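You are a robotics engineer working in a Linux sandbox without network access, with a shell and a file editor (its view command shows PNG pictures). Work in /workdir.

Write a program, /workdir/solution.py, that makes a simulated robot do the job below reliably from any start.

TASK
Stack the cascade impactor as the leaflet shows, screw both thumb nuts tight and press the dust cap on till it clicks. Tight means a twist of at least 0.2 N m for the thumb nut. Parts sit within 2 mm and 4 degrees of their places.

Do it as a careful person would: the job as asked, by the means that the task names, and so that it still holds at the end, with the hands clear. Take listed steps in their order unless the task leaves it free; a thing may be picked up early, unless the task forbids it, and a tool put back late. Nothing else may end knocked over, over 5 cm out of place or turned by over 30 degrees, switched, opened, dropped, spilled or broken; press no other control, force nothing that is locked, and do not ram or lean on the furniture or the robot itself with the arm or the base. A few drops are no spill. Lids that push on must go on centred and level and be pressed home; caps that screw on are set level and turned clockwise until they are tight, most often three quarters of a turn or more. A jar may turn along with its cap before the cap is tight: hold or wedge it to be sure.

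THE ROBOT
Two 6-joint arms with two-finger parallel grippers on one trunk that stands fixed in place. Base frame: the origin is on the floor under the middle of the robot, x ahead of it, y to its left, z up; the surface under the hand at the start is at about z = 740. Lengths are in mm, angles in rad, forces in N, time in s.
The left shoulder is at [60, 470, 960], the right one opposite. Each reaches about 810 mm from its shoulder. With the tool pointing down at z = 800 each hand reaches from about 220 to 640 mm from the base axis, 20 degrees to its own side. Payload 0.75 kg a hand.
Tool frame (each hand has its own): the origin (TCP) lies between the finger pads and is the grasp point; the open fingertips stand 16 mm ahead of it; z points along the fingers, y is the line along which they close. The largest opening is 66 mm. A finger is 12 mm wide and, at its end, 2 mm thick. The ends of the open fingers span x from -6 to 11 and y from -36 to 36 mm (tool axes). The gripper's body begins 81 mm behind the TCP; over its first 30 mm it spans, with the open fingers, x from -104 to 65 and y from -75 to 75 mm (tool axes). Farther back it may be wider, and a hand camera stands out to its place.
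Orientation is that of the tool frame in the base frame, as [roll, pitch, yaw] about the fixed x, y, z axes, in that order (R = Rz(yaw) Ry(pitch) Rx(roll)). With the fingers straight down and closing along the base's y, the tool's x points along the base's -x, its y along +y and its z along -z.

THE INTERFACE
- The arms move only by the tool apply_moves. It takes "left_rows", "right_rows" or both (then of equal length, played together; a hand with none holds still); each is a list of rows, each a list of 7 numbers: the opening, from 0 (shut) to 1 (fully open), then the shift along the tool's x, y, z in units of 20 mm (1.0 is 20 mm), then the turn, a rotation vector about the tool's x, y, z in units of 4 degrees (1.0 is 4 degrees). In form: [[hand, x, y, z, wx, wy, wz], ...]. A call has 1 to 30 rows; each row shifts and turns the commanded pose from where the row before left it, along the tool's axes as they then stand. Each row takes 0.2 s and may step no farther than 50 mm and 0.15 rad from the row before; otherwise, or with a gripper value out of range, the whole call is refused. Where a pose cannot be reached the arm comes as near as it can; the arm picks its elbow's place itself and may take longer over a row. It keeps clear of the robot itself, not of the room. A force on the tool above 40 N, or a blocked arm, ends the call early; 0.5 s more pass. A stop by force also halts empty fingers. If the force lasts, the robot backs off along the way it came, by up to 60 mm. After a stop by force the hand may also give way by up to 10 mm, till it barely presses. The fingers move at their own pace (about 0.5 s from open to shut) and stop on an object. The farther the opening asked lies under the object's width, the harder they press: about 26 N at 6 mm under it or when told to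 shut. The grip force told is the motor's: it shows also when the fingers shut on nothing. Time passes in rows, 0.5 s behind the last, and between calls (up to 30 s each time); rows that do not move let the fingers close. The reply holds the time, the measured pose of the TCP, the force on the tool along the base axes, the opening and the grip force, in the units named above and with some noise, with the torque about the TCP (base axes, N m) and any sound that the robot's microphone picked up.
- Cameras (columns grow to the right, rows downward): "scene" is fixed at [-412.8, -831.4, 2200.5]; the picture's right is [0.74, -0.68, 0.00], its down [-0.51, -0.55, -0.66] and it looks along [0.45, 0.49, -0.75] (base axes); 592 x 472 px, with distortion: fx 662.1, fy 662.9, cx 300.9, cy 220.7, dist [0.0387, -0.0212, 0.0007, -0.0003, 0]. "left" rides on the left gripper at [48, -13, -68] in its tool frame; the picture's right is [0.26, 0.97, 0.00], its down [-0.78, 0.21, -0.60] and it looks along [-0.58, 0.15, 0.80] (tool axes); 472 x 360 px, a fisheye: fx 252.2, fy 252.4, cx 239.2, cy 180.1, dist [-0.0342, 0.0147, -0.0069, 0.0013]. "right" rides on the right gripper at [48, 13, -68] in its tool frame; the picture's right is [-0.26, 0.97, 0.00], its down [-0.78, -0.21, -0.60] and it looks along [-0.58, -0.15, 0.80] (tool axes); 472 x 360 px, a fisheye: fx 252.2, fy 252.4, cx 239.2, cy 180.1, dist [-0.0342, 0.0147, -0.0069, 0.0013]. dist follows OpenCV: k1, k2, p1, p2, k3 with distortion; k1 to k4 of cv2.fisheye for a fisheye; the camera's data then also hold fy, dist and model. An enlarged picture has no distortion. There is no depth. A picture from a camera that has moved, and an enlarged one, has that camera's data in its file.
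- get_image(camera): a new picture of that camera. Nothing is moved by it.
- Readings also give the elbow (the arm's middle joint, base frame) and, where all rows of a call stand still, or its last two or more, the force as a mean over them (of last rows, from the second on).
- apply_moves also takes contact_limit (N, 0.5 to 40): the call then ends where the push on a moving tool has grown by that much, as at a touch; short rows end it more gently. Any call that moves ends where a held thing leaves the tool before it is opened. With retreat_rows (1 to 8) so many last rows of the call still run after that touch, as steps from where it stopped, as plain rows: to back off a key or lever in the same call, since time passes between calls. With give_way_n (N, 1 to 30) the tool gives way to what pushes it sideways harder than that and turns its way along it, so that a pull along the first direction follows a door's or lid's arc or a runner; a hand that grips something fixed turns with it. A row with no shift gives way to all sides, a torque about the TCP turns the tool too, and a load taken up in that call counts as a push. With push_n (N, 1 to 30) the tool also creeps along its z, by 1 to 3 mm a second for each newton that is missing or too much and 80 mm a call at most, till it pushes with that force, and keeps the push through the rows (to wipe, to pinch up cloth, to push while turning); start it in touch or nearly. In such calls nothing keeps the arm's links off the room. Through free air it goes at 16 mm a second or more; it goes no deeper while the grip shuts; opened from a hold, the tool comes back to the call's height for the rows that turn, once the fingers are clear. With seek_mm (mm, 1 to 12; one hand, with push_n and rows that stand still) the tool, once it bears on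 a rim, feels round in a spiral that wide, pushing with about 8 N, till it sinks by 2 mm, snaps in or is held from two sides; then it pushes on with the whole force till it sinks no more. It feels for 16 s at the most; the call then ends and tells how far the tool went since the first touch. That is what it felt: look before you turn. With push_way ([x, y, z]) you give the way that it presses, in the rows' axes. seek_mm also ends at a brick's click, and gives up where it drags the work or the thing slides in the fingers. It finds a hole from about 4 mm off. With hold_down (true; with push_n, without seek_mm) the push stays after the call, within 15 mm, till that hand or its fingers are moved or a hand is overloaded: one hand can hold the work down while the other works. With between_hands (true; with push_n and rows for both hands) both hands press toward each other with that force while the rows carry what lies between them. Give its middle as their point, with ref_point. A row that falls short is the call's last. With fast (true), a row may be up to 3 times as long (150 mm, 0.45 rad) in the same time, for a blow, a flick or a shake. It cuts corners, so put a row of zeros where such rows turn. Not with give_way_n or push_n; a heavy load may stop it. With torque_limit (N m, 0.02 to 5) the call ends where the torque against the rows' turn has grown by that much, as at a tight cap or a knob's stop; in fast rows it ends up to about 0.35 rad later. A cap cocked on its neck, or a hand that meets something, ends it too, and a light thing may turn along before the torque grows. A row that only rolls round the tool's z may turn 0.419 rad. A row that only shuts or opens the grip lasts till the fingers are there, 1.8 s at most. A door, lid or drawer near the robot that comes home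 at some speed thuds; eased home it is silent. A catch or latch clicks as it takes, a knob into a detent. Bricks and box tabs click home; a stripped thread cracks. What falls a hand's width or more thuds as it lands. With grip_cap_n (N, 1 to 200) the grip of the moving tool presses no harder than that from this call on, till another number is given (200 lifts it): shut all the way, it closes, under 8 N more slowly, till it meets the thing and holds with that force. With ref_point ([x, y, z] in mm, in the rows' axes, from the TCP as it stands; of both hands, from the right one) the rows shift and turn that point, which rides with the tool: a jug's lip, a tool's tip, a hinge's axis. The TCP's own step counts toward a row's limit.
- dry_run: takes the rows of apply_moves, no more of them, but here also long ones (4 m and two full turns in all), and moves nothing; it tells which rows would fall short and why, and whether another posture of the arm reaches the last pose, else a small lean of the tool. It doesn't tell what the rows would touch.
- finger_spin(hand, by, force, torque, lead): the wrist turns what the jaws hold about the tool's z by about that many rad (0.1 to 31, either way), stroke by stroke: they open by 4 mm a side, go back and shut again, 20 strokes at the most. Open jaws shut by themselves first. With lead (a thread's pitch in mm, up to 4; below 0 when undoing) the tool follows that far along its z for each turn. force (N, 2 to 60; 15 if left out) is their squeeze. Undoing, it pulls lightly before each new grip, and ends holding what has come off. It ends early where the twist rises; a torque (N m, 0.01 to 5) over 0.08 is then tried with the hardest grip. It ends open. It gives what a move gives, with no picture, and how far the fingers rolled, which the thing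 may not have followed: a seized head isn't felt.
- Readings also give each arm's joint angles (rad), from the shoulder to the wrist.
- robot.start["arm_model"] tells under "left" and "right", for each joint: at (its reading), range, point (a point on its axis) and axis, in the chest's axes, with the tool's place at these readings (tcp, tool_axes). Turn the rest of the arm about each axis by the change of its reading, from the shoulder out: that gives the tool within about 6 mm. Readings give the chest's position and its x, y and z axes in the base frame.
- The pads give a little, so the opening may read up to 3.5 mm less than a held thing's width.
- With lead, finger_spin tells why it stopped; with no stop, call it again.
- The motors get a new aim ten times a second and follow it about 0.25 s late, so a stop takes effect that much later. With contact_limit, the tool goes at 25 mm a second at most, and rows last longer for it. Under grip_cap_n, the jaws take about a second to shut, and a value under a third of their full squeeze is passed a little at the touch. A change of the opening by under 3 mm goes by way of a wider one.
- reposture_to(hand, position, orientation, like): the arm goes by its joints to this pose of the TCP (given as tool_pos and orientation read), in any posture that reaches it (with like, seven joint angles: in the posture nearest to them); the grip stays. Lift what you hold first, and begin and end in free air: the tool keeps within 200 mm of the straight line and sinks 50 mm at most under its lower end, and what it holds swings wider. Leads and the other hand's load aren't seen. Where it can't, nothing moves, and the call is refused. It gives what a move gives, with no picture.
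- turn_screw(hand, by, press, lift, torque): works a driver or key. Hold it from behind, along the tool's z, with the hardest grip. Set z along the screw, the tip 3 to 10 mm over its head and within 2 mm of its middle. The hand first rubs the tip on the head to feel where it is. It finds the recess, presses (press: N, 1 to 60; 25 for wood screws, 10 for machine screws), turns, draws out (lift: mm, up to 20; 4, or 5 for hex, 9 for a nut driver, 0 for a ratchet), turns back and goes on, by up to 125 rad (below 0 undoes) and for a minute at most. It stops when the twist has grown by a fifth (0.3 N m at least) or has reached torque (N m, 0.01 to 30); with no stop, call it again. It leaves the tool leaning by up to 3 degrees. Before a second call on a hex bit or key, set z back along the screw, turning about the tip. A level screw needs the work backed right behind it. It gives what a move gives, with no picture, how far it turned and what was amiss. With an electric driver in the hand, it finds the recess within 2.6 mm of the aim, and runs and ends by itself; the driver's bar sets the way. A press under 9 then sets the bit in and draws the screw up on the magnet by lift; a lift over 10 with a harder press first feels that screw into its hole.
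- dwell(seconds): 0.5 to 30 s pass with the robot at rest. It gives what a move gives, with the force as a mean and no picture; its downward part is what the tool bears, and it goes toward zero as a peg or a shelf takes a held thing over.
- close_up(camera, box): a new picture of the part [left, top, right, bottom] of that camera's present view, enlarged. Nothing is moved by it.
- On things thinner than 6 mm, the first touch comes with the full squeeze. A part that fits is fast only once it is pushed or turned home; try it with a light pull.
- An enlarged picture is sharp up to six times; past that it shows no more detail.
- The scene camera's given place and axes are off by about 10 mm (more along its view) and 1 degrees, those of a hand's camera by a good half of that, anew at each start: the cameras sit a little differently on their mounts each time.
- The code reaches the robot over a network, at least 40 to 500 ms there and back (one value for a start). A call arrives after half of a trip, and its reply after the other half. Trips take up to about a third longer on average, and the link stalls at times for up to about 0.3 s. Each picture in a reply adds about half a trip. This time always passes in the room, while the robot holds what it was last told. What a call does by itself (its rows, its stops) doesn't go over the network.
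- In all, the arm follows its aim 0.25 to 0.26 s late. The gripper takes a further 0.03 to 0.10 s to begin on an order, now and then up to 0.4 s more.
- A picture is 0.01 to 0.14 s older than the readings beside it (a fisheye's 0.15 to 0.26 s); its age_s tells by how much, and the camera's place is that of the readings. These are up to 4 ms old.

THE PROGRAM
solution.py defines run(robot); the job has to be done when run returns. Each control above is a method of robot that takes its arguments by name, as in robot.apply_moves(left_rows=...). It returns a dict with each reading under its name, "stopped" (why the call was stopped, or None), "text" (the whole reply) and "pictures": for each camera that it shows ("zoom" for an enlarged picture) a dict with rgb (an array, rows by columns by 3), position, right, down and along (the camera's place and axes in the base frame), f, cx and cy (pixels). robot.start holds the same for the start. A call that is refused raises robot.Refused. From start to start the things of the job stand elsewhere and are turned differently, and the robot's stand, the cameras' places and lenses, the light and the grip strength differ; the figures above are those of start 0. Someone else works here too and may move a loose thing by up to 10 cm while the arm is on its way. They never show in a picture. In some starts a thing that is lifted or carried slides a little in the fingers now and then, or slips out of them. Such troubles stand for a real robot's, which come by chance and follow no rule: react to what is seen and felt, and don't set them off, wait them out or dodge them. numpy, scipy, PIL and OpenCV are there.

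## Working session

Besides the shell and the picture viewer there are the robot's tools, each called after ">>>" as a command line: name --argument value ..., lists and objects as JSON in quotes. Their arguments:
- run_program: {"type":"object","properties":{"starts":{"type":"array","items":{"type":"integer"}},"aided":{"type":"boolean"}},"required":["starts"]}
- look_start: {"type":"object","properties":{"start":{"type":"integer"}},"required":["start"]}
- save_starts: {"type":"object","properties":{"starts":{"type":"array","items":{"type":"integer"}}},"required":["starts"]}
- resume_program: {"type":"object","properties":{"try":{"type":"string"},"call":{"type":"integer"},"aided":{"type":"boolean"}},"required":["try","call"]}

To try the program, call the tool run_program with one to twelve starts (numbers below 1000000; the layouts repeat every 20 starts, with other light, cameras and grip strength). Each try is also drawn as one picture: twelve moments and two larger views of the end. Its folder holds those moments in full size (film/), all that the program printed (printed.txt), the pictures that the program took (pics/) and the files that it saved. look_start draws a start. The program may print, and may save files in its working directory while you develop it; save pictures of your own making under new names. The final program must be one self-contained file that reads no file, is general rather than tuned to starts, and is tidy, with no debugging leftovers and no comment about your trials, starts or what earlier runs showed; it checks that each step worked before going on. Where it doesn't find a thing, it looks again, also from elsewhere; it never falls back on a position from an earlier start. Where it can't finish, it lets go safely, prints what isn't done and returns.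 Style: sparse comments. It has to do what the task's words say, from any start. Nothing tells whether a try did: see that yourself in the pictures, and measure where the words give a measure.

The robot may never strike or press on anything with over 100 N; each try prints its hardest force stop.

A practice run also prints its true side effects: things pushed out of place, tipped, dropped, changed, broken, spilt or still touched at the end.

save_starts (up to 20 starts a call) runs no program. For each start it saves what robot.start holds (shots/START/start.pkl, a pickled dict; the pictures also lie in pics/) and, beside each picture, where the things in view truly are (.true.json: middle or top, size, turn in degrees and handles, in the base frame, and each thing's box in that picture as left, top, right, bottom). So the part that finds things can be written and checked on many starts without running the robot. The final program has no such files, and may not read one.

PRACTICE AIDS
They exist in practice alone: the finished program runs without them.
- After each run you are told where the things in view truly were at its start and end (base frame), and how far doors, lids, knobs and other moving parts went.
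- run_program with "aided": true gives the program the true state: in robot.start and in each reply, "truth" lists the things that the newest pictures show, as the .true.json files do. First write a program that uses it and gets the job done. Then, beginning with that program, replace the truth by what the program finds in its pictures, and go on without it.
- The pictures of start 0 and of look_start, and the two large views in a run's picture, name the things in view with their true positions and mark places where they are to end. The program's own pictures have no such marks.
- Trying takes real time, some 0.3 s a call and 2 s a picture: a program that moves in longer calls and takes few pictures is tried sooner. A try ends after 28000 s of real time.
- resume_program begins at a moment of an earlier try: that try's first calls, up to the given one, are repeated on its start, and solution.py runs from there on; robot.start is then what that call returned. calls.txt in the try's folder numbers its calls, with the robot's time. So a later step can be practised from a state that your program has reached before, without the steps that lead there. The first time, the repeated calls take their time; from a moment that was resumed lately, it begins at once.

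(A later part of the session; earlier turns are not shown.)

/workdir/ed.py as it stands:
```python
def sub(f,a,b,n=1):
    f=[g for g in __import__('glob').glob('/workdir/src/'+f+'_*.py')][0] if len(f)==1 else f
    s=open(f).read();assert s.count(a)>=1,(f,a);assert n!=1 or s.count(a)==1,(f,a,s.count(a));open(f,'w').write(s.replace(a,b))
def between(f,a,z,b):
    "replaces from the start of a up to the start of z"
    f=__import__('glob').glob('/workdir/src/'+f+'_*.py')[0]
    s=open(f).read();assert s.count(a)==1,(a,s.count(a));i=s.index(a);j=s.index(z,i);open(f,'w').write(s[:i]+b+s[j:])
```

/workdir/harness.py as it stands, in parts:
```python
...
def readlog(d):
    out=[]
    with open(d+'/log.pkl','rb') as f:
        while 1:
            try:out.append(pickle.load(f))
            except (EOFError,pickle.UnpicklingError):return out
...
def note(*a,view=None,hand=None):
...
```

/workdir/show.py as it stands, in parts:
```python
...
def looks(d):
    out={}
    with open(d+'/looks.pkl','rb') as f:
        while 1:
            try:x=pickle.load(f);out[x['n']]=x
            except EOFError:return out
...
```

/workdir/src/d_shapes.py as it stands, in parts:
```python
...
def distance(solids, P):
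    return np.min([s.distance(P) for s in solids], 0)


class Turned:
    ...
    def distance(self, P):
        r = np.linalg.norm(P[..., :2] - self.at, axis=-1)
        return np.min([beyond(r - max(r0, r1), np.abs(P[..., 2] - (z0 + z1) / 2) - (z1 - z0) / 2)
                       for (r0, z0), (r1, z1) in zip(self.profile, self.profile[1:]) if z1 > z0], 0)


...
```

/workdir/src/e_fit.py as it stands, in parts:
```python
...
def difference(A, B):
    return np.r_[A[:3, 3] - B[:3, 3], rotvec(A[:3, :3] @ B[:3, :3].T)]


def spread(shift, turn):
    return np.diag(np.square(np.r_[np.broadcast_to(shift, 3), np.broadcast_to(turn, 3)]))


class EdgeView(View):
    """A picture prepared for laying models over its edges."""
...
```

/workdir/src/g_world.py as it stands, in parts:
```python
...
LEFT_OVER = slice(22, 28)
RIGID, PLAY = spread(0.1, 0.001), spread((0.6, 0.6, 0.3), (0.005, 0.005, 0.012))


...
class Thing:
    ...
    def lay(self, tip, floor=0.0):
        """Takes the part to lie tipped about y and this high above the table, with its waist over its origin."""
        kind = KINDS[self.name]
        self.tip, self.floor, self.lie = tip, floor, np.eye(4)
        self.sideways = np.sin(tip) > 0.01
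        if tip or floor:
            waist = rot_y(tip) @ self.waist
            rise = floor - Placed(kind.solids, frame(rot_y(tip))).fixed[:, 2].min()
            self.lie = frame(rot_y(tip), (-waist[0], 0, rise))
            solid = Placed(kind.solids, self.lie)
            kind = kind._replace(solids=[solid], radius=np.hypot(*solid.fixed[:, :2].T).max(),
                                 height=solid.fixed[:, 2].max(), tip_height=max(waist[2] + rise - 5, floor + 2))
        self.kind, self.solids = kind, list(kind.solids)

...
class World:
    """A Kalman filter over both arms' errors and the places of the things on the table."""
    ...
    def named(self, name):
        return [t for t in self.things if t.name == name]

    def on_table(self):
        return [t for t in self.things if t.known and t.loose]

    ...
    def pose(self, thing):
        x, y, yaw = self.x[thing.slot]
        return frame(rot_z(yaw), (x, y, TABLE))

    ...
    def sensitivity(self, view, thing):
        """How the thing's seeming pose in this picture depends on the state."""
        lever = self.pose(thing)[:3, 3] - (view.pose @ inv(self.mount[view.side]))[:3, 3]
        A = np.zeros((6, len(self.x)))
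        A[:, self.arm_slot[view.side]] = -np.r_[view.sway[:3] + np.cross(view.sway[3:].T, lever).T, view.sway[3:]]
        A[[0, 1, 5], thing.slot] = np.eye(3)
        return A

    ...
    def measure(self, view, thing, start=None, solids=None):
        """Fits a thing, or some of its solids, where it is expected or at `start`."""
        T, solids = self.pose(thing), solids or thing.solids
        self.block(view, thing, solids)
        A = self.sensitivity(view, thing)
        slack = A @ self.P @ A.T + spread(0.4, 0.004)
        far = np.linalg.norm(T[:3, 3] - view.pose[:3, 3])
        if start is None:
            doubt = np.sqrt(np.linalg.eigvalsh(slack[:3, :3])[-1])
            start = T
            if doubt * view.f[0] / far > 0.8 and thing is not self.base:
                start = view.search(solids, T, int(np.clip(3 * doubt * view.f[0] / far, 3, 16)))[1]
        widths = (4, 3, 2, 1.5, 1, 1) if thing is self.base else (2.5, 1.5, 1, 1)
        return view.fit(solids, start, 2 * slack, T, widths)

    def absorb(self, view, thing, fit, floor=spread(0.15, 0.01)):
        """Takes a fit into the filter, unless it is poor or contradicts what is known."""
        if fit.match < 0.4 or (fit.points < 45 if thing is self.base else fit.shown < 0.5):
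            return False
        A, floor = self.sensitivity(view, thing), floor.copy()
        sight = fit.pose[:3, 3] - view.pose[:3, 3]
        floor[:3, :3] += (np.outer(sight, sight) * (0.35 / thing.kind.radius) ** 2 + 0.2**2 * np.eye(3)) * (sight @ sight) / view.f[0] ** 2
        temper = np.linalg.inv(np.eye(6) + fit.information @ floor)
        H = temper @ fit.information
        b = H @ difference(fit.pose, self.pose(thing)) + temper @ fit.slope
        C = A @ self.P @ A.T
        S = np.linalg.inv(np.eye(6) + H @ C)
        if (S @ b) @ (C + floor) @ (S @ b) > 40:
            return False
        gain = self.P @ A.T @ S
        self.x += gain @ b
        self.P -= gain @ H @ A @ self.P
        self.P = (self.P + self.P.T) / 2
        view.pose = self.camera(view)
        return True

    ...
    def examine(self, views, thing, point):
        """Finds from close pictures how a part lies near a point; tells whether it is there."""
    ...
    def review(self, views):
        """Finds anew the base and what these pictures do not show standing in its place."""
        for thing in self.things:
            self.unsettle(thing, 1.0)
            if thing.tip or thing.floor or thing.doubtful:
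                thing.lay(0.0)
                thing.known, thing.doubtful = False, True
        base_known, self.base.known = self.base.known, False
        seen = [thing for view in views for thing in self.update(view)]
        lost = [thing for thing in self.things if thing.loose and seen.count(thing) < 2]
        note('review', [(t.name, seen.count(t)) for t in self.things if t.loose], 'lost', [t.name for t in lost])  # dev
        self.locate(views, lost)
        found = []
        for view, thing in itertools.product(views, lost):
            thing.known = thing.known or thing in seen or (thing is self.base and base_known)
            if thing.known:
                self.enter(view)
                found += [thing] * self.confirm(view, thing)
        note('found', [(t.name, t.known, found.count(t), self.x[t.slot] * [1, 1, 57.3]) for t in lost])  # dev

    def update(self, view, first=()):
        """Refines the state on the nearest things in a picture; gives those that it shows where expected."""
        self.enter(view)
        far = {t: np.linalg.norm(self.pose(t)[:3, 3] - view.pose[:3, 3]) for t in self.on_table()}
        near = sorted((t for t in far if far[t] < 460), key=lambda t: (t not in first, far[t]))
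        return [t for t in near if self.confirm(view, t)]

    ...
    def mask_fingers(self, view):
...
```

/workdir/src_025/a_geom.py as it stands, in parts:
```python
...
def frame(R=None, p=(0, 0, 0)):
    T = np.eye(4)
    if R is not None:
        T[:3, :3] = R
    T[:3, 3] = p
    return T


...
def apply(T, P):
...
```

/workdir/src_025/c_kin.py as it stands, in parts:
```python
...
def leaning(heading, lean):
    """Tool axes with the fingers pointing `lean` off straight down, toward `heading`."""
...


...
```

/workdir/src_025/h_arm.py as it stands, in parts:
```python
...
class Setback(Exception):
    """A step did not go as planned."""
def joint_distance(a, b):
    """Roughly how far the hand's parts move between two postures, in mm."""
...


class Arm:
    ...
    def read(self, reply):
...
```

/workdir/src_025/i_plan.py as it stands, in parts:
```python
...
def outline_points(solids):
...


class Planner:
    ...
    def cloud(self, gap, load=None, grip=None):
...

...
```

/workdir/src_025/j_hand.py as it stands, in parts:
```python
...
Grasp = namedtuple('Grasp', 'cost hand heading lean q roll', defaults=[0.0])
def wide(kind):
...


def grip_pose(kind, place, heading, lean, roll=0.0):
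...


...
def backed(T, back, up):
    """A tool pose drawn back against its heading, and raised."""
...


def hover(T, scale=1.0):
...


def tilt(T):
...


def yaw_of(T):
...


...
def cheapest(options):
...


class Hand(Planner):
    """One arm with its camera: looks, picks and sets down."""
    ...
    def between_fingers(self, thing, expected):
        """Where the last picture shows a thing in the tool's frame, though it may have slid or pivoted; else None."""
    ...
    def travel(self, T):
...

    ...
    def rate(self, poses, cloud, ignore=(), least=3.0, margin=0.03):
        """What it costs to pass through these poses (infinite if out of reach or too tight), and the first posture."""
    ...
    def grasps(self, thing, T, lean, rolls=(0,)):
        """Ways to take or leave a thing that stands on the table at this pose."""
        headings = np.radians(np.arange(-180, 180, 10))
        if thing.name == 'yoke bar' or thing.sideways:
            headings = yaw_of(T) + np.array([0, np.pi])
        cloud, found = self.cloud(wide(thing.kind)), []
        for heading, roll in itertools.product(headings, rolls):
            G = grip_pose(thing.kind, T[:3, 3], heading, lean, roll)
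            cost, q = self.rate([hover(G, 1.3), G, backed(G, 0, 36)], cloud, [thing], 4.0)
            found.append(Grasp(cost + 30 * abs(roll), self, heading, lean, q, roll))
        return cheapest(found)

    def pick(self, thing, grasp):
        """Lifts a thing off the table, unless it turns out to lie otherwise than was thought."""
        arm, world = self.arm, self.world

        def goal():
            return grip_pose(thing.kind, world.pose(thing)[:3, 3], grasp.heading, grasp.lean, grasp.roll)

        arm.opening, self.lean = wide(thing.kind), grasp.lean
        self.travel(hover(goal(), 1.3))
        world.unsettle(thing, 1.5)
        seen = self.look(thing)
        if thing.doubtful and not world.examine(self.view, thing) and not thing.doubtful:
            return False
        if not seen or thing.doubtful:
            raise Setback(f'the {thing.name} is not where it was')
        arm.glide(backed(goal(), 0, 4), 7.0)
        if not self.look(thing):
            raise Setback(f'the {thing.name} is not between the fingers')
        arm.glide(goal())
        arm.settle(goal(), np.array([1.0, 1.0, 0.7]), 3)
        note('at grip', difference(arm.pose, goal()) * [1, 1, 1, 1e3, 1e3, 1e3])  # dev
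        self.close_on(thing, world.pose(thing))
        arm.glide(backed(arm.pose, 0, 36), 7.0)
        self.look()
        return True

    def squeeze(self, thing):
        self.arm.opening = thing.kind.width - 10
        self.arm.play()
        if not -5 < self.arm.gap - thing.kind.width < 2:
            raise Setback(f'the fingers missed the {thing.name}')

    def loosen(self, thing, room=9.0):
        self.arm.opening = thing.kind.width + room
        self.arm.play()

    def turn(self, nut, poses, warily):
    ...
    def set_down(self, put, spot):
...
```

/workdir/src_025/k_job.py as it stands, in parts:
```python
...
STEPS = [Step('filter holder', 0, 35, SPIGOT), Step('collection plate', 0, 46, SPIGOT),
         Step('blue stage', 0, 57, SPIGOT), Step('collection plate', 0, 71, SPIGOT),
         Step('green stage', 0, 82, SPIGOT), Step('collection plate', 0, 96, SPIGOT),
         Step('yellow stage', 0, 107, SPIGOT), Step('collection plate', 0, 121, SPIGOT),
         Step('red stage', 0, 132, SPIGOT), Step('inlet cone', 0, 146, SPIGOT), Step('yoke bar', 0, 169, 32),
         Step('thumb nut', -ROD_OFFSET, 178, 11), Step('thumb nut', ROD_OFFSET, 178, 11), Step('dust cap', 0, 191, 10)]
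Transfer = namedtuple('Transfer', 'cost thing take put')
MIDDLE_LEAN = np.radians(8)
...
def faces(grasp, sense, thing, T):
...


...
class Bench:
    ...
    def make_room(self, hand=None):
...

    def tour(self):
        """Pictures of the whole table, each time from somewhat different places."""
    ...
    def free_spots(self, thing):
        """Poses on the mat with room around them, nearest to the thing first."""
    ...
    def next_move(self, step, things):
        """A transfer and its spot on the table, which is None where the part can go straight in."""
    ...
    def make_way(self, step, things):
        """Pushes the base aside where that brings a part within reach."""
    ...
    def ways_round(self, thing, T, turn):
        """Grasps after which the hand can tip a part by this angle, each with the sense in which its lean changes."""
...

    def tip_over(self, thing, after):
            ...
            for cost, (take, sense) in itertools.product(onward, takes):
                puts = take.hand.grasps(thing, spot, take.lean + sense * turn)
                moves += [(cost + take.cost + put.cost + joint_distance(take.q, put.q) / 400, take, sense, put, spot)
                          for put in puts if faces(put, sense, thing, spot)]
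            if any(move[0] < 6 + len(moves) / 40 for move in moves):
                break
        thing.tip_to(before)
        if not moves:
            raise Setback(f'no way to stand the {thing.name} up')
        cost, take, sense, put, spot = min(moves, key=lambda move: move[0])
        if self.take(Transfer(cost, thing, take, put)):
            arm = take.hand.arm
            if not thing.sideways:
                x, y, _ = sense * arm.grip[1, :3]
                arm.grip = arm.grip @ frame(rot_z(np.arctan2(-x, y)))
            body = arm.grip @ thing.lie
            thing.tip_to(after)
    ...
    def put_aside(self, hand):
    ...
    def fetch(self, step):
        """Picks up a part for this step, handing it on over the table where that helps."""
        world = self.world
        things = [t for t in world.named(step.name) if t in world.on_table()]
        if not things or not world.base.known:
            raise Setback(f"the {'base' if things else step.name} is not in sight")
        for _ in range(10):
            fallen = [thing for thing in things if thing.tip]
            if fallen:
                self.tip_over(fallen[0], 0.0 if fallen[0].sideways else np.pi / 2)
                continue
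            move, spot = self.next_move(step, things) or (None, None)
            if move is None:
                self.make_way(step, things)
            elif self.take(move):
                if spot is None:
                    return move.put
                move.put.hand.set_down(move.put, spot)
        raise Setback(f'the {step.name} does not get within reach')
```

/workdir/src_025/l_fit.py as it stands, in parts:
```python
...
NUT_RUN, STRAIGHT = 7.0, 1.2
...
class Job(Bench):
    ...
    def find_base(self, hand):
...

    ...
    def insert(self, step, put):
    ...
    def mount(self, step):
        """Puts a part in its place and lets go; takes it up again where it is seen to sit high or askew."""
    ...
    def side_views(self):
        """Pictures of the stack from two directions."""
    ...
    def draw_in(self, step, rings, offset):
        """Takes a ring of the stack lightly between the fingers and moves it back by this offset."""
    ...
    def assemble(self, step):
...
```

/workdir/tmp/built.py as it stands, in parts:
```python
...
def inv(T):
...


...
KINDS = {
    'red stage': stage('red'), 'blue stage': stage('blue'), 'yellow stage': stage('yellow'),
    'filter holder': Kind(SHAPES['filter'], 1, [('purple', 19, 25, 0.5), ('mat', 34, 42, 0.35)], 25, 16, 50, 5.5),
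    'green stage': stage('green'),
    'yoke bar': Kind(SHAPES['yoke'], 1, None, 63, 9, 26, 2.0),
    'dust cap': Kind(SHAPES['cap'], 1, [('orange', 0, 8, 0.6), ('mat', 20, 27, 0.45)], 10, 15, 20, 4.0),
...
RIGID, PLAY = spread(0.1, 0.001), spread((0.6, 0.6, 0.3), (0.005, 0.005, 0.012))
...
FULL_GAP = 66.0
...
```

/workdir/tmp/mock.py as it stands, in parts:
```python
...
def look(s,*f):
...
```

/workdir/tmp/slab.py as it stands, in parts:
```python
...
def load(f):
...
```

```bash
cd /workdir; cat tmp/full.py; cat harness.py; cat ed.py; cat build.py
```

```text
import sys,os;sys.path[:0]=['/workdir/src','/workdir']
from harness import *
import l_fit
from l_fit import *
SETS=[('thumb nut','blue stage'),('dust cap','collection plate'),('inlet cone','filter holder')]
def tipping(robot,names):
    job=Job(robot);job.prepare();W=job.world;ex=World.examine
    def examine(s,view,thing):
        T,before=s.pose(thing),thing.tip;ok=ex(s,view,thing)
        tr=min(robot.last['truth'],key=lambda t:np.linalg.norm(T[:3,3]-t['centre']))
        note('TRUE',tr['name'],tr['tilt'],tr['yaw'],tr['centre'],'thought',round(np.degrees(thing.tip)),s.x[thing.slot]*[1,1,57.3])
        if abs(np.degrees(thing.tip)-tr['tilt'])>15:
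            thing.doubtful=True;tip=min(thing.tips(),key=lambda a:abs(np.degrees(a)-tr['tilt']));note('WRONG')
            thing.doubtful=False;thing.tip_to(tip);s.put(thing,T,2);ok=ex(s,view,thing) and tip==before;thing.doubtful=False
        return ok
    World.examine=examine
    def bring(thing,goal):
        Job.ways_round=lambda s,t,T,turn:Bench.ways_round(s,t,T,-abs(turn) if goal and 'cone' not in t.name else turn)
        for _ in range(6):
            if abs(thing.tip-goal)<0.5:return
            job.tip_over(thing,goal if abs(thing.tip-goal)<2.5 else np.pi/2)
            note('tipped',thing.name,round(np.degrees(thing.tip)),[(t['tilt'],t['centre']) for t in robot.last['truth'] if thing.name[:4] in t['name']])
    l_fit.TRIES=3
    for name in names:
        thing=min(W.named(name),key=lambda t:np.linalg.norm(W.x[t.slot][:2]-(380,0)))
        for goal in (np.pi/2,np.pi,0.0) if name!='inlet cone' else (np.pi/2,0.0):
            note('GOAL',name,round(np.degrees(goal)))
            job.persist(bring,thing,goal)
            save(job,'t')
            if goal:job.persist(job.recover)
    job.withdraw()
def run(robot):
    k=int(os.getcwd().split('start')[-1])
    if 1000<=k<2000:tipping(Logged(robot),SETS[(k-1000)//100])
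    else:l_fit.run(Logged(robot))
import pickle,time
class Logged:
    def __init__(self,robot):
        self._r=robot;self.start=robot.start;self.Refused=robot.Refused;self.n=0;CUR[0]=self;self._f=open('log.pkl','wb')
        self._put(dict(n=0,name='start',kw={},r=dict(robot.start)))
    def _put(self,d):
        d['wall']=time.time();pickle.dump(d,self._f);self._f.flush()
    def __getattr__(self,name):
        if name.startswith('_'):raise AttributeError(name)
        fn=getattr(self._r,name)
        def call(**kw):
            r=self.last=fn(**kw);self.n+=1
            self._put(dict(n=self.n,name=name,kw=kw,r=dict(r)))
            return r
        return call
def readlog(d):
    out=[]
    with open(d+'/log.pkl','rb') as f:
        while 1:
            try:out.append(pickle.load(f))
            except (EOFError,pickle.UnpicklingError):return out
CUR=[None]
def note(*a,view=None,hand=None):
    import numpy as np
    r=CUR[0]
    if r is None:
        print(*a);return
    with np.printoptions(precision=1,suppress=True,linewidth=220):
        with open('out.txt','a') as f:print(r.n,*a,file=f)
    if view is not None:
        w=hand.world
        with open('looks.pkl','ab') as f:
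            pickle.dump(dict(n=r.n,side=view.side,q=view.q,gap=view.gap,pose=view.pose,mount=w.mount[view.side],
              things=[(t.name,w.pose(t)) for t in w.on_table()],stack=[(getattr(s,'name',None),s.pose) for s in w.base.solids[4:]],
              load=(hand.arm.load.name,hand.arm.grip) if hand.arm.load else None),f)
class P(pickle.Pickler):
    def persistent_id(self,o):return 'robot' if isinstance(o,Logged) else None
def save(job,tag):
    with open(f'state_{tag}_{CUR[0].n}.pkl','wb') as f:P(f).dump(job)
def restore(path,robot=None):
    u=pickle.Unpickler(open(path,'rb'));u.persistent_load=lambda pid:robot
    return u.load()
def sub(f,a,b,n=1):
    f=[g for g in __import__('glob').glob('/workdir/src/'+f+'_*.py')][0] if len(f)==1 else f
    s=open(f).read();assert s.count(a)>=1,(f,a);assert n!=1 or s.count(a)==1,(f,a,s.count(a));open(f,'w').write(s.replace(a,b))
def between(f,a,z,b):
    "replaces from the start of a up to the start of z"
    f=__import__('glob').glob('/workdir/src/'+f+'_*.py')[0]
    s=open(f).read();assert s.count(a)==1,(a,s.count(a));i=s.index(a);j=s.index(z,i);open(f,'w').write(s[:i]+b+s[j:])
# build.py [dev]: joins src/*.py into one self-contained solution.py
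import glob,re,sys,ast
head='''"""Stacks the cascade impactor, screws both thumb nuts tight and presses the dust cap home.

The hand cameras find the parts by colour and refine them by laying edge models over the pictures. One Kalman
filter holds the parts' places together with the errors of both arms. Each step is checked by sight or touch;
after a setback the robot empties its hands, looks over the table again and repeats the step.
"""
import itertools
from collections import namedtuple
from contextlib import suppress

import cv2
import numpy as np
from scipy.spatial.transform import Rotation
'''
titles=dict(a='Geometry',b='Cameras',c='Kinematics',d='Shapes',e='Edge fitting',f='Colours',g='The world',h='Arm control',i='Collision checks',j='Hands',k='Fetching parts',l='Assembly')
out=head
for f in sorted(glob.glob('/workdir/src/?_*.py')):
    lines=[l for l in open(f).read().split('\n') if not l.rstrip().endswith('# dev') and not re.match(r'(from|import) ',l)]
    out+=f"\n\n# {titles[f.split('/')[-1][0]]}\n\n"+'\n'.join(lines).strip('\n')+'\n'
tree=ast.parse(out);open('/workdir/tmp/built.py','w').write(out)
import builtins,collections
used=collections.Counter(n.id for n in ast.walk(tree) if isinstance(n,ast.Name) and isinstance(n.ctx,ast.Load))
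attrs=collections.Counter(n.attr for n in ast.walk(tree) if isinstance(n,ast.Attribute) and isinstance(n.ctx,ast.Load))
defs={n.name for n in ast.walk(tree) if isinstance(n,(ast.FunctionDef,ast.ClassDef))}
stores={n.id for n in ast.walk(tree) if isinstance(n,ast.Name) and isinstance(n.ctx,ast.Store)}|{n.attr for n in ast.walk(tree) if isinstance(n,ast.Attribute) and isinstance(n.ctx,ast.Store)}
print('unused:',sorted(n for n in defs|stores if not used[n] and not attrs[n] and n not in('_','run','__init__')))
g={};exec(compile(out,'solution','exec'),g)
import dis,types
def walk(c):
    for i in dis.get_instructions(c):
        if i.opname=='LOAD_GLOBAL' and i.argval not in g and not hasattr(builtins,i.argval):print('UNDEFINED',c.co_name,i.argval)
    loads={i.argval for i in dis.get_instructions(c) if 'LOAD' in i.opname and isinstance(i.argval,str)}|{x for i in dis.get_instructions(c) if 'FAST' in i.opname and isinstance(i.argval,tuple) for x in i.argval}
    for v in c.co_varnames:
        if v not in loads and v not in c.co_cellvars and v[0] not in '_.' and v not in('self','eye','P','D','reach'):print('unused local',c.co_name,v)
    for k in c.co_consts:
        if isinstance(k,types.CodeType):walk(k)
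walk(compile(out,'solution','exec'))
print(out.count('\n'),'lines; long:',[i+1 for i,l in enumerate(out.split('\n')) if len(l)>130])
if 'install' in sys.argv:open('/workdir/solution.py','w').write(out)
```

```bash
cd /workdir; cat tmp/mock.py; echo ------; cat tmp/mock2.py; echo -----; cat tmp/drop.py; ls runs | tail -30
```

```text
# control-flow test with an ideal robot and perfect sight, on true layouts with random arm errors
import sys;sys.path[:0]=['/workdir','/workdir/tmp']
from pl import *
import l_fit,j_hand,g_world,k_job
LOG=[]
for m in (l_fit,j_hand,g_world,k_job):m.note=lambda *a,**k:LOG.append(a)
l_fit.save=lambda *a:None
class V:
    carried=[];blockers=[]
    def fit(s,so,T,*a,**k):return Fit(T,np.eye(6),np.zeros(6),.8,1,100)
def look(s,*f):
    s.view=V();s.view.side,s.view.q=s.arm.side,s.arm.q;s.arm.robot.pics+=1;return True
Hand.look=look
def bf(s,t,e):
    j=s.arm.robot.job;st=STEPS[j.done]
    return inv(s.arm.pose)@j.seat(st)@frame(None,(0,0,max(7-s.arm.robot.turn*.2,0)*('nut' in st.name)))
Hand.between_fingers=bf
World.review=lambda s,v:None;Bench.tour=lambda s:[]
class Robot:
    Refused=KeyError
    def __init__(s,job):
        s.job=job;s.T={h.arm.side:forward(h.arm.side,h.arm.q) for h in job.hands};s.turn=0;s.t=0;s.pics=0;s.low=99
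    def reply(s,side,gap):
        arm=s.job.hands[side=='right'].arm;q=inverse(side,s.T[side],arm.aim,-.2);q=q+(q+arm.trim-arm.aim_for(q));T=forward(side,q)
        st=STEPS[min(s.job.done,13)];w=KINDS[st.name].width
        w=next((k for k in (w,50,27,26,20) if abs(gap+10-k)<.1),0)
        if 'nut' in st.name and s.job.mounted:s.turn+=bool(w)*abs(difference(T,forward(side,arm.q))[5])
        else:s.turn=0
        return {side+'_orientation':Rotation.from_matrix(T[:3,:3]).as_euler('xyz'),side+'_tool_pos':T[:3,3],side+'_joint angles':np.insert(q*arm.signs,2,0),
          side+'_finger_gap':max(gap,w-1),side+'_ft_force':[0,0,15],side+'_ft_torque':[0,0,.4*(s.turn>36 and w>0)],'heard':'snap','stopped':None}
    def apply_moves(s,**k):
        (key,rows),=k.items();side=key[:-5];assert len(rows)<=30
        for r in rows:s.T[side]=s.T[side]@frame(rot(np.array(r[4:])*ROW_TURN),np.array(r[1:4])*20)
        s.t+=.2*len(rows)+.9
        return s.reply(side,rows[-1][0]*66)
    def reposture_to(s,hand,position,orientation,like):
        s.T[hand]=frame(Rotation.from_euler('xyz',orientation).as_matrix(),position);s.t+=1.2
        return s.reply(hand,s.job.hands[hand=='right'].arm.opening)
af=Arm.aim_for;Arm.aim_for=lambda s,q,way=0:af(s,q)
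for k in map(int,sys.argv[1:]):
    job=make(k%20);R=job.robot=Robot(job);W=job.world;t0=time.time();LOG.clear();g=np.random.default_rng(k)
    if k>=20:
        W.x[:56]=g.normal(size=56)*np.tile(ARM_ERRORS,2)*.6;W.leaflet[:2,3]+=g.normal(size=2)*3
    b0=W.x[W.base.slot].copy()
    for h in job.hands:h.arm.robot=R;h.arm.reposture(h.arm.rest)
    print(k,end=' ');job.work();print('done',job.done,'t',round(R.t),'pics',R.pics,'cpu',round(time.time()-t0),'picks',sum(a[0]=='==' for a in LOG),'sights',sum(a[0]=='sight' for a in LOG),(W.x[W.base.slot]-b0).round(1),flush=True)
------
# control-flow test with an ideal robot and perfect sight, on true layouts with random arm errors
import sys;sys.path[:0]=['/workdir','/workdir/tmp']
from pl import *
import l_fit,j_hand,g_world,k_job
LOG=[]
for m in (l_fit,j_hand,g_world,k_job):m.note=lambda *a,**k:LOG.append(a)
l_fit.save=lambda *a:None
class V:
    carried=[];blockers=[]
    def fit(s,so,T,*a,**k):return Fit(T,np.eye(6),np.zeros(6),.8,1,100)
def look(s,*f):
    s.view=V();s.view.side,s.view.q=s.arm.side,s.arm.q;s.arm.robot.pics+=1;return True
Hand.look=look
def bf(s,t,e):
    j=s.arm.robot.job;st=STEPS[j.done]
    return inv(s.arm.pose)@j.seat(st)@frame(None,(0,0,max(7-s.arm.robot.turn*.2,0)*('nut' in st.name)))
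Hand.between_fingers=bf
World.review=lambda s,v:None;Bench.tour=lambda s:[]
class Robot:
    Refused=KeyError
    def __init__(s,job):
        s.job=job;s.T={h.arm.side:forward(h.arm.side,h.arm.q) for h in job.hands};s.turn=0;s.t=0;s.pics=0;s.low=99
    def reply(s,side,gap):
        arm=s.job.hands[side=='right'].arm;q=inverse(side,s.T[side],arm.aim,-.2);q=q+(q+arm.trim-arm.aim_for(q));T=forward(side,q)
        st=STEPS[min(s.job.done,13)];w=KINDS[st.name].width
        w=next((k for k in (w,50,27,26,20) if abs(gap+10-k)<.1),0)
        if 'nut' in st.name and s.job.mounted:s.turn+=bool(w)*abs(difference(T,forward(side,arm.q))[5])
        else:s.turn=0
        return {side+'_orientation':Rotation.from_matrix(T[:3,:3]).as_euler('xyz'),side+'_tool_pos':T[:3,3],side+'_joint angles':np.insert(q*arm.signs,2,0),
          side+'_finger_gap':max(gap,w-1),side+'_ft_force':[0,0,15],side+'_ft_torque':[0,0,.4*(s.turn>36 and w>0)],'heard':'snap','stopped':None}
    def apply_moves(s,**k):
        (key,rows),=k.items();side=key[:-5];assert len(rows)<=30
        for r in rows:s.T[side]=s.T[side]@frame(rot(np.array(r[4:])*ROW_TURN),np.array(r[1:4])*20)
        s.t+=.2*len(rows)+.9
        return s.reply(side,rows[-1][0]*66)
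    def reposture_to(s,hand,position,orientation,like):
        s.T[hand]=frame(Rotation.from_euler('xyz',orientation).as_matrix(),position);s.t+=1.2
        return s.reply(hand,s.job.hands[hand=='right'].arm.opening)
af=Arm.aim_for;Arm.aim_for=lambda s,q,way=0:af(s,q)

def exam(s,v,t):t.doubtful=False;return True
World.examine=exam
for k in map(int,sys.argv[1:]):
    job=make(k%20);R=job.robot=Robot(job);W=job.world
    for h in job.hands:h.arm.robot=R;h.arm.reposture(h.arm.rest)
    for name in ('thumb nut','blue stage','dust cap','collection plate','inlet cone','filter holder'):
        thing=min(W.named(name),key=lambda t:np.linalg.norm(W.x[t.slot][:2]-(380,0)));t0=time.time();LOG.clear()
        try:
          for goal in (np.pi/2,np.pi,0.0) if name!='inlet cone' else (np.pi/2,0.0):
            Job.ways_round=lambda s,t,T,turn:Bench.ways_round(s,t,T,-abs(turn) if goal and 'cone' not in t.name else turn)
            for _ in range(6):
                if abs(thing.tip-goal)<0.5:break
                job.tip_over(thing,goal if abs(thing.tip-goal)<2.5 else np.pi/2)
        except Setback as e:print('SETBACK',e);[setattr(h.arm,'load',None) for h in job.hands]
        print(k,name,'cpu',round(time.time()-t0),[(a[2][0],round(a[3][0]),a[4][:3].round().astype(int).tolist()) for a in LOG if a[0]=='=='],flush=True)
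-----
import sys,glob;sys.path[:0]=['/workdir/src','/workdir']
from harness import *
import numpy as np
for d in sorted(glob.glob(f'runs/{sys.argv[1]}*')):
    o=open(d+'/out.txt').read().split('\n');ks=[int(l.split()[0]) for l in o if 'held thing left' in l]
    if not ks:continue
    L=readlog(d)
    for k in ks:
        print('##',d,k)
        for l in o:
            if l and k-14<=int(l.split()[0])<=k and any(w in l for w in ('==','at grip','load')):print('   ',l[:200])
        side=list(L[k]['kw'])[0][:-5]
        for x in [x for x in L[k-3:k+2] if 'time_s' in x['r']]:
            r=x['r'];print('  ',x['n'],x['name'],len(x['kw'].get(side+'_rows',[])),r['time_s'],r[side+'_tool_pos'],r[side+'_finger_gap'],r[side+'_finger_force'],r[side+'_ft_force'])
021_start2
021_start3
021_start4
021_start6
022_start0
023_start0
024_start10
024_start11
024_start13
024_start14
024_start15
024_start16
024_start18
024_start19
024_start2
024_start3
024_start5
024_start7
025_start1000
025_start11
025_start1107
025_start1209
025_start13
025_start14
025_start16
025_start23
025_start28
025_start29
025_start32
025_start37
```

```bash
cd /workdir; cat > tmp/e80.py <<'EOF'
import sys;sys.path.insert(0,'/workdir')
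from ed import *
# world
sub('g',"""        self.sideways = np.sin(tip) > 0.01
        if tip or floor:
""","""        self.fallen, self.sideways = bool(tip or floor), np.sin(tip) > 0.01
        if self.fallen:
""")
sub('g',"RIGID, PLAY = spread(0.1, 0.001), spread((0.6, 0.6, 0.3), (0.005, 0.005, 0.012))\n",
"RIGID, PLAY, ASKEW = spread(0.1, 0.001), spread((0.6, 0.6, 0.3), (0.005, 0.005, 0.012)), spread((0.4, 0.4, 1.5), 0.07)\n")
sub('g',"slack = A @ self.P @ A.T + spread(0.4, 0.004)\n","slack = A @ self.P @ A.T + spread(0.4, 0.004) + ASKEW * thing.fallen\n")
sub('g',"A, floor = self.sensitivity(view, thing), floor.copy()","A, floor = self.sensitivity(view, thing), floor + ASKEW * thing.fallen")
sub('g',"if thing.tip or thing.floor or thing.doubtful:","if thing.fallen or thing.doubtful:")
sub('g',"near = sorted((t for t in far if far[t] < 460), key","near = sorted((t for t in far if far[t] < 460 and not t.doubtful), key")
# hand
between('j',"        headings = np.radians(np.arange(-180, 180, 10))\n","    def pick(","""        cloud, found = self.cloud(wide(thing.kind)), []
        for turn, skew in itertools.product(np.radians(range(0, 360, 180 if thing.name == 'yoke bar' else 10)), rolls):
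            heading, roll = yaw_of(T) + turn, skew + np.arctan(np.tan(thing.tip) * round(np.sin(turn), 6))
            if abs(roll) < 0.35:
                G = grip_pose(thing.kind, T[:3, 3], heading, lean, roll)
                cost, q = self.rate([hover(G, 1.3), G, backed(G, 0, 36)], cloud, [thing], 4.0)
                found.append(Grasp(cost + 30 * abs(roll), self, heading, lean, q, roll))
        return cheapest(found)

""")
sub('j','''        """Lifts a thing off the table, unless it turns out to lie otherwise than was thought."""\n','')
between('j',"        seen = self.look(thing)\n        if thing.doubtful","            raise Setback(f'the {thing.name} is not where it was')","        if not self.look(thing):\n")
sub('j',"        self.look()\n        return True\n","        self.look()\n")
sub('j',"""        arm.load, arm.grip = thing, inv(arm.pose) @ T
        thing.loose, thing.doubtful = False, True
""","""        arm.load, arm.grip = thing, inv(arm.pose) @ T @ thing.lie
        thing.loose, thing.doubtful = False, True
        thing.lay(0.0)
""")
between('j',"            R = leaning(put.heading, put.lean)\n            rim","            return backed(G, 0, max(","""            R = leaning(put.heading, put.lean)
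            T = frame(R) @ arm.grip
            lowest = apply(T, outline_points(thing.solids))[:, 2].min()
            pressed = 1 + thing.kind.radius * abs(np.sin(2 * tilt(T))) / 4
            G = frame(R, spot[:3, 3] - np.r_[apply(T, thing.waist)[:2], lowest + pressed])
""")
sub('j',"""        self.world.put(thing, arm.pose @ arm.grip, 3.0)
        thing.loose = True
""","""        self.world.put(thing, arm.pose @ arm.grip @ frame(None, thing.waist), 3.0)
        thing.loose, tipped = True, put.lean != self.lean or tilt(arm.pose @ arm.grip) > 0.4
""")
sub('j',"thing.doubtful = not self.look(thing) or put.lean != self.lean","thing.doubtful = False\n        thing.doubtful = tipped or not self.look(thing)")
# bench
sub('k',"MIDDLE_LEAN = np.radians(8)\n","Stand = namedtuple('Stand', 'cost hand pose sight q')\nMIDDLE_LEAN, QUARTER = np.radians(8), np.pi / 2\n")
sub('k',"""def approach(G""",'''def next_tip(tip):
    """A part that lies on its head is first put on its side."""
    return QUARTER if tip > 2.25 else 0.0


def approach(G''')
sub('k',"self.tours, self.shoves = 0, []","self.tours, self.shoves, self.part = 0, [], None")
sub('k',"    def seat(self, step):",'''    def go_round(self, point, leans, count):
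        """Faces a point with a camera from several directions in turn; yields the hand that bears it."""
        options, chosen = [], []
        for hand, heading, lean in itertools.product(self.hands, np.radians(range(0, 360, 15)), np.radians(leans)):
            camera = frame(leaning(heading, lean)) @ self.world.mount[hand.arm.side]
            T = frame(leaning(heading, lean), point - apply(camera, (0, 0, 185)))
            cost, q = hand.rate([T, T], hand.cloud(FULL_GAP), least=15.0)
            options.append(Stand(cost, hand, T, camera[:3, 2], q))
        while len(chosen) < count and cheapest(options):
            best, *others = cheapest(options)
            chosen.append(best)
            options = [o._replace(cost=o.cost + 12 * (o.sight @ best.sight) ** 4) for o in others]
        for stand in sorted(chosen, key=lambda stand: (stand.hand.goal is None, stand.hand.arm.side, stand.q[5])):
            self.make_room(stand.hand)
            stand.hand.arm.opening = FULL_GAP
            stand.hand.travel(stand.pose)
            yield stand.hand

    def find(self, thing, points):
        """Looks closely at one point after another till the part is found."""
        for point in points:
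            views = []
            for hand in self.go_round(point, (-25, -5, 15), 4):
                hand.look()
                views.append(hand.view)
            if views and self.world.examine(views, thing, point):
                return True
        return False

    def seat(self, step):''')
sub('k',"""        room = np.min([distance(t.solids, apply(inv(world.pose(t)), P)) for t in world.on_table() if t is not thing], 0)
        room = np.minimum(room, world.leaflet[0, 3] - P[:, 0]) - thing.kind.radius
""","""        room = np.minimum(world.room(thing, P), world.leaflet[0, 3] - P[:, 0]) - thing.kind.radius
""")
sub('k',"        hand = transfer.take.hand\n","        hand, self.part = transfer.take.hand, transfer.thing\n")
sub('k',"        return hand.pick(","        hand.pick(")
between('k',"    def ways_round(","    def put_aside(",'''    def ways_round(self, thing, T, after):
        """Grasps from which a hand can tip a part toward this angle, with the sense and size of the change in lean."""
        found, spare = [], max(QUARTER + after - thing.tip, 0.01)
        for hand, sense, start in itertools.product(self.hands, (1, -1), np.arange(0, spare, 0.39)):
            for take in hand.grasps(thing, T, MIDDLE_LEAN + sense * (start - QUARTER / 2))[:2]:
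                pitch = np.arctan2(abs(np.sin(thing.tip) * np.cos(take.heading - yaw_of(T))), np.cos(thing.tip))
                if faces(take, sense, thing, T):
                    found.append((take, sense, min(pitch - after, QUARTER)))
        return sorted(found, key=lambda way: way[0].cost)[:6]

    def righting(self, thing):
        """A transfer and its spot that tip a fallen part up, or else move it to where a hand can do so."""
        T, before = self.world.pose(thing), (thing.tip, thing.floor)
        for after in (next_tip(thing.tip), thing.tip):
            takes, moves = self.ways_round(thing, T, after), []
            thing.lay(after)
            for spot in self.free_spots(thing) if takes else []:
                onward = [way[0].cost for way in self.ways_round(thing, spot, next_tip(after))[:1]] if after else [0]
                for cost, (take, sense, turn) in itertools.product(onward, takes):
                    for put in take.hand.grasps(thing, spot, take.lean + sense * turn):
                        total = cost + take.cost + put.cost + joint_distance(take.q, put.q) / 400
                        moves += [(Transfer(total, thing, take, put), spot)] * faces(put, sense, thing, spot)
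                if any(move.cost < 6 + len(moves) / 40 for move, _ in moves):
                    break
            thing.lay(*before)
            if moves:
                return min(moves, key=lambda m: m[0].cost)
        raise Setback(f'no way to stand the {thing.name} up')

''')
sub('k',"    return not thing.sideways or sense * np.cos(grasp.heading - yaw_of(T)) > 0","    return bool(not thing.sideways or sense * np.cos(grasp.heading - yaw_of(T)) > 0)")
s=open('/workdir/src/k_job.py').read();i=s.index("        world = self.world\n        things = [t for t in world.named(step.name) if t in")
open('/workdir/src/k_job.py','w').write(s[:i]+'''        things = [thing for thing in self.world.named(step.name) if thing.loose]
        if not self.world.base.known:
            raise Setback('the base is not in sight')
        for _ in range(10):
            for thing in things:
                if (thing.doubtful or not thing.known) and not self.find(thing, self.world.traces(thing)):
                    raise Setback(f'the {step.name} is not in sight')
            fallen = [thing for thing in things if thing.fallen]
            plan = self.righting(fallen[0]) if fallen else self.next_move(step, things)
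            if plan is None:
                self.make_way(step, things)
                continue
            move, spot = plan
            self.take(move)
            if spot is None:
                return move.put
            move.put.hand.set_down(move.put, spot)
        raise Setback(f'the {step.name} does not get within reach')
''')
# job
sub('l',"        self.done, self.part = 0, None\n        self.mounted = False\n","        self.done, self.mounted = 0, False\n")
sub('l',"        self.part = arm.load\n","")
between('l',"    def side_views(self):","    def draw_in(","")
sub('l',"            views = self.side_views()\n","            views = [self.find_base(hand) for hand in self.go_round(self.seat(STEPS[5])[:3, 3], (15, 30), 3)]\n")
between('l',"        on_table = self.world.review(self.tour())\n","    def assemble(",'''        self.world.review(self.tour())
        if self.part and self.part.loose and self.part.doubtful:
            self.account_for(self.part, STEPS[self.done])

    def account_for(self, part, step):
        """Looks for the part last handled, which may have fallen, and notes whether it is in its place."""
        seat, traces = [apply(self.seat(step), part.waist)], self.world.traces(part)
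        if self.find(part, seat + traces if self.mounted else traces + seat):
            outline = apply(inv(self.seat(step)) @ self.world.pose(part), outline_points(part.solids))
            stray = distance(KINDS[step.name].solids, outline).max()
            note('stray', stray)  # dev
            self.mounted = stray < 3.5 + NUT_RUN * (step.name == 'thumb nut')
        if self.mounted:
            part.lay(0.0)
            part.loose, part.doubtful = False, True

''')
EOF
python tmp/e80.py && python build.py && export OMP_NUM_THREADS=1 && cat tmp/pl.py | head -30 && python tmp/mock.py 0 13
```

```text
  File "/workdir/tmp/e80.py", line 164
    ''')
    ^
SyntaxError: unterminated triple-quoted string literal (detected at line 164)
```

```bash
cd /workdir; python - <<'EOF'
s=open('tmp/e80.py').read()
a='''than was thought."""\\n','')'''
assert a in s
open('tmp/e80.py','w').write(s.replace(a,'than was thought."""\\n'+"''','')"))
EOF
python tmp/e80.py && python build.py && export OMP_NUM_THREADS=1 && cat tmp/pl.py | head -30 && python tmp/mock.py 0 13
```

```text
unused: []
2127 lines; long: [806, 1635]
# offline planning test on true layouts
import sys,time;sys.path.insert(0,'/workdir')
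from dev import *
from l_fit import *
class Fake:
    def __init__(s,k):s.start=pickle.load(open(f'/workdir/shots/{k}/start.pkl','rb'))
def make(k,seed=0):
    job=Job(Fake(k));W=job.world;free=list(W.things);np.random.default_rng(seed).shuffle(free)
    for u in TR[k]:
        T=frame(rot_z(np.radians(u['yaw'])),(*u['centre'][:2],TABLE))
        if u['name']=='leaflet':W.leaflet=T@frame(rot_z(np.pi/2))@frame(None,(-57.5,0,0));continue
        t=[t for t in free if t.name.split()[-1]==u['name'].split()[-1]][0];free.remove(t);W.put(t,T,1)
    job.origin=W.pose(W.base)[:2,3]
    return job
if __name__=='__main__':
  for k in map(int,sys.argv[1:]):
    job=make(k);W=job.world;out=[];t0=time.time()
    for step in STEPS:
        ways=job.ways_in(step);things=[t for t in W.named(step.name) if t in W.on_table()]
        if not things:out.append('none');continue
        plans=cheapest(t for thing in things for t in job.direct(thing,W.pose(thing),ways));tag=''
        for thing in things if ways else []:
            r=job.relay(thing,ways,plans[0].cost-4 if plans else np.inf)
            if r:
                tag=f'[{r[0].take.hand.arm.side[0]}{r[0].cost:.0f}]';W.put(thing,r[1],1);plans=job.direct(thing,W.pose(thing),job.ways_in(step));break
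        if plans:
            p=plans[0];out.append(f'{tag}{p.take.hand.arm.side[0].upper()}{np.degrees(p.put.lean):.0f}:{p.cost:.0f}');t=p.thing
        else:out.append(f'FAIL{len(ways)}');t=things[0]
        t.loose=False
        if 'nut' in step.name:
0 done 14 t 1355 pics 143 cpu 32 picks 16 sights 158 [0. 0. 0.]
13 done 14 t 1379 pics 133 cpu 59 picks 14 sights 158 [ 0. -0.  0.]
```

```bash
cd /workdir; python - <<'EOF'
from ed import *
sub('j',"thing.loose, tipped = True, put.lean","thing.loose, thing.doubtful = True, put.lean")
sub('j',"thing.doubtful = False\n        thing.doubtful = tipped or not self.look(thing)","thing.doubtful = not self.look(thing)")
EOF
diff src_025/d_shapes.py src/d_shapes.py; cat show.py | head -40
cat > tmp/held8.py <<'EOF'
import sys,glob,pickle;sys.path[:0]=['/workdir/'+sys.argv[1],'/workdir']
from harness import *
import j_hand
from l_fit import *
M=[]
j_hand.note=lambda *a,**k:M.append(max(a[1]))
out={}
for d in sorted(glob.glob('runs/025_start??')):
    L=readlog(d);f=open(d+'/looks.pkl','rb')
    while 1:
        try:k=pickle.load(f)
        except EOFError:break
        if not k['load'] or k['load'][0] not in('thumb nut','dust cap','inlet cone','red stage'):continue
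        v=EdgeView(L[k['n']]['r']['pictures'][k['side']]);v.side,v.gap=k['side'],k['gap']
        W=World();W.mount[v.side]=k['mount'];W.mask_fingers(v)
        h=Hand.__new__(Hand);h.view,h.world=v,W;h.arm=type('A',(),dict(gap=0))
        T=h.between_fingers(W.named(k['load'][0])[0],k['load'][1])
        out[d,k['n']]=(k['load'][0],M[-1],T)
pickle.dump(out,open(f'tmp/held_{sys.argv[1]}.pkl','wb'))
EOF
export OMP_NUM_THREADS=1; python tmp/held8.py src & python tmp/held8.py src_025; wait
python - <<'EOF'
import sys,pickle;sys.path[:0]=['/workdir/src','/workdir']
from e_fit import *
np.set_printoptions(precision=2,suppress=True,linewidth=200)
a,b=(pickle.load(open(f'/workdir/tmp/held_{s}.pkl','rb')) for s in('src_025','src'))
for name in('thumb nut','dust cap','inlet cone','red stage'):
    D=np.array([[a[k][1],b[k][1],*difference(b[k][2],a[k][2])*[1,1,1,57,57,57]] for k in a if a[k][0]==name and a[k][2] is not None and b[k][2] is not None])
    print(name,len(D),sum(a[k][0]==name for k in a),'mean',D.mean(0),'sd',D.std(0),'max',np.abs(D).max(0)[2:],'minmatch',D[:,:2].min(0))
EOF
```

```text
157c157
<     return [Turned([(0, 0), (19.5, 0), (20.5, 1), (20.5, SPIGOT), (24.5, SPIGOT), (25, SPIGOT + 0.5), (25, h - 0.5),
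---
>     return [Turned([*UNDERSIDE, (24.5, SPIGOT), (25, SPIGOT + 0.5), (25, h - 0.5),
160c160
<                     (21, h - 5.5, 0.3), (19.6, 0, 0.7), *[(r, h - 5.5, 1) for r in marks]])]
---
>                     (21, h - 5.5, 0.3), *[(r, h - 5.5, 1) for r in marks], *UNDER_CIRCLES])]
163a164,165
> UNDERSIDE = [(0, 0), (19.5, 0), (20.5, 1), (20.5, SPIGOT)]
> UNDER_CIRCLES = [(17, 0, 1.5), (19.6, 0, 0.7), (20.6, SPIGOT - 0.1, 0.3)]
173,175c175,177
<     'cone': [Turned([(0, 0), (19.5, 0), (20.5, 1), (20.5, SPIGOT), (25, SPIGOT), (25, 14.2), (19, 17.5), (13, 20.7),
<                      (7, 24), (7, 54), (6, 55), (0, 55)], [(25, SPIGOT, 0.7), (25, 14.2, 1), (6.7, 54.3, 1)])],
<     'nut': [Turned([(4.3, 0), (7.9, 0), (7.9, 5.8), (13.4, 5.8), (13.3, 14.2), (12.6, 15), (4.3, 15)],
---
>     'cone': [Turned([*UNDERSIDE, (25, SPIGOT), (25, 14.2), (19, 17.5), (13, 20.7), (7, 24), (7, 54), (6, 55), (0, 55)],
>                     [(25, SPIGOT, 0.7), (25, 14.2, 1), (6.7, 54.3, 1), *UNDER_CIRCLES])],
>     'nut': [Turned([(4.3, 0), (7.9, 0), (7.9, 5.8), (13.4, 5.8), (13.4, 14.2), (12.6, 15), (4.3, 15)],
177,178c179,180
<     'cap': [Turned([(0, 0), (10, 0), (10, 13.8), (8.8, 15), (0, 15)],
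<                    [(7.2, 0, 1), (10, 0, 1), (9.8, 14.2, 0.7), (9.2, 15.1, 0.4)])],
---
>     'cap': [Turned([(0, 11), (7.2, 11), (7.2, 0), (10, 0), (10, 13.8), (8.8, 15), (0, 15)],
>                    [(7.1, 10.9, 1), (7.4, 0, 1), (10, 0, 1), (9.8, 14.2, 0.7), (9.2, 15.1, 0.4)])],
# show.py RUN n1 n2 ... [-r raw] [-s scale] [-c cols] [-g gain] [-b l,t,r,b]
import sys;sys.path.insert(0,'/workdir')
from dev import *
from harness import *
from l_fit import *
def looks(d):
    out={}
    with open(d+'/looks.pkl','rb') as f:
        while 1:
            try:x=pickle.load(f);out[x['n']]=x
            except EOFError:return out
def rundir(k):return sorted(glob.glob(f'/workdir/runs/{k}*'))[0] if not os.path.isdir(f'/workdir/runs/{k}') else f'/workdir/runs/{k}'
def items(k):
    it=[]
    for name,T in k['things']:
        so=list(KINDS[name].solids)
        if name=='base':so+=[Placed(KINDS[n].solids,P) for n,(_,P) in zip([s.name for s in STEPS],k['stack'])]
        it.append((so,T))
    if k['load']:it.append((KINDS[k['load'][0]].solids,k['pose']@inv(k['mount'])@k['load'][1]))
    return it
def draw(v,it,scale,gain):
    im=cv2.resize((255*(v.rgb/255.)**(1/gain)).astype(np.uint8),None,fx=scale,fy=scale,interpolation=cv2.INTER_CUBIC)
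    base=list(v.blockers)
    for so,T in it:
        v.blockers=base+[(s,inv(v.pose)@U) for s,U in it if s is not so]
        E=v.model_edges(so,T)[0]
        for p in v.trace(E,T)[0]:
            x,y=np.round((p+.5)*scale-.5).astype(int);im[y:y+1+(scale>2),x:x+1+(scale>2)]=(255,0,255) if so is not it[-1][0] else (255,255,0)
    return im
if __name__=='__main__':
    a=sys.argv[1:];o=dict(s=1.5,c=2,g=1.2,b=None);raw='-r' in a
    if raw:a.remove('-r')
    for k in list(o):
        if '-'+k in a:i=a.index('-'+k);o[k]=eval(a[i+1]);del a[i:i+2]
    d=rundir(a[0]);L=readlog(d);K=looks(d) if os.path.exists(d+'/looks.pkl') else {};ims=[]
    for n in map(int,a[1:]):
        v=EdgeView(list(L[n]['r']['pictures'].values())[0]);it=[]
        if (n in K or n-1 in K) and not raw:
            k=K.get(n) or K[n-1];v.pose=k['pose'];v.blockers=[([SolidFingers(k['gap'])],inv(k['mount']))];it=items(k)
        im=draw(v,it,o['s'],o['g'])
thumb nut 56 56 mean [ 0.8   0.79  0.09 -0.01 -0.12  0.02  0.05  0.01] sd [0.05 0.05 0.05 0.04 0.06 0.11 0.08 0.04] max [0.19 0.13 0.26 0.37 0.27 0.12] minmatch [0.64 0.62]
dust cap 27 27 mean [ 0.72  0.71 -0.   -0.    0.   -0.01 -0.    0.  ] sd [0.03 0.03 0.01 0.   0.02 0.03 0.01 0.01] max [0.03 0.01 0.07 0.11 0.06 0.05] minmatch [0.62 0.62]
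inlet cone 29 29 mean [ 0.7   0.71  0.31 -0.07 -0.18  0.05  0.38 -0.06] sd [0.06 0.06 0.38 0.16 0.31 0.1  0.46 0.11] max [1.33 0.58 1.17 0.33 1.64 0.38] minmatch [0.59 0.61]
red stage 29 29 mean [0.72 0.72 0.   0.   0.   0.   0.   0.  ] sd [0.06 0.06 0.   0.   0.   0.   0.   0.  ] max [0. 0. 0. 0. 0. 0.] minmatch [0.62 0.62]
```

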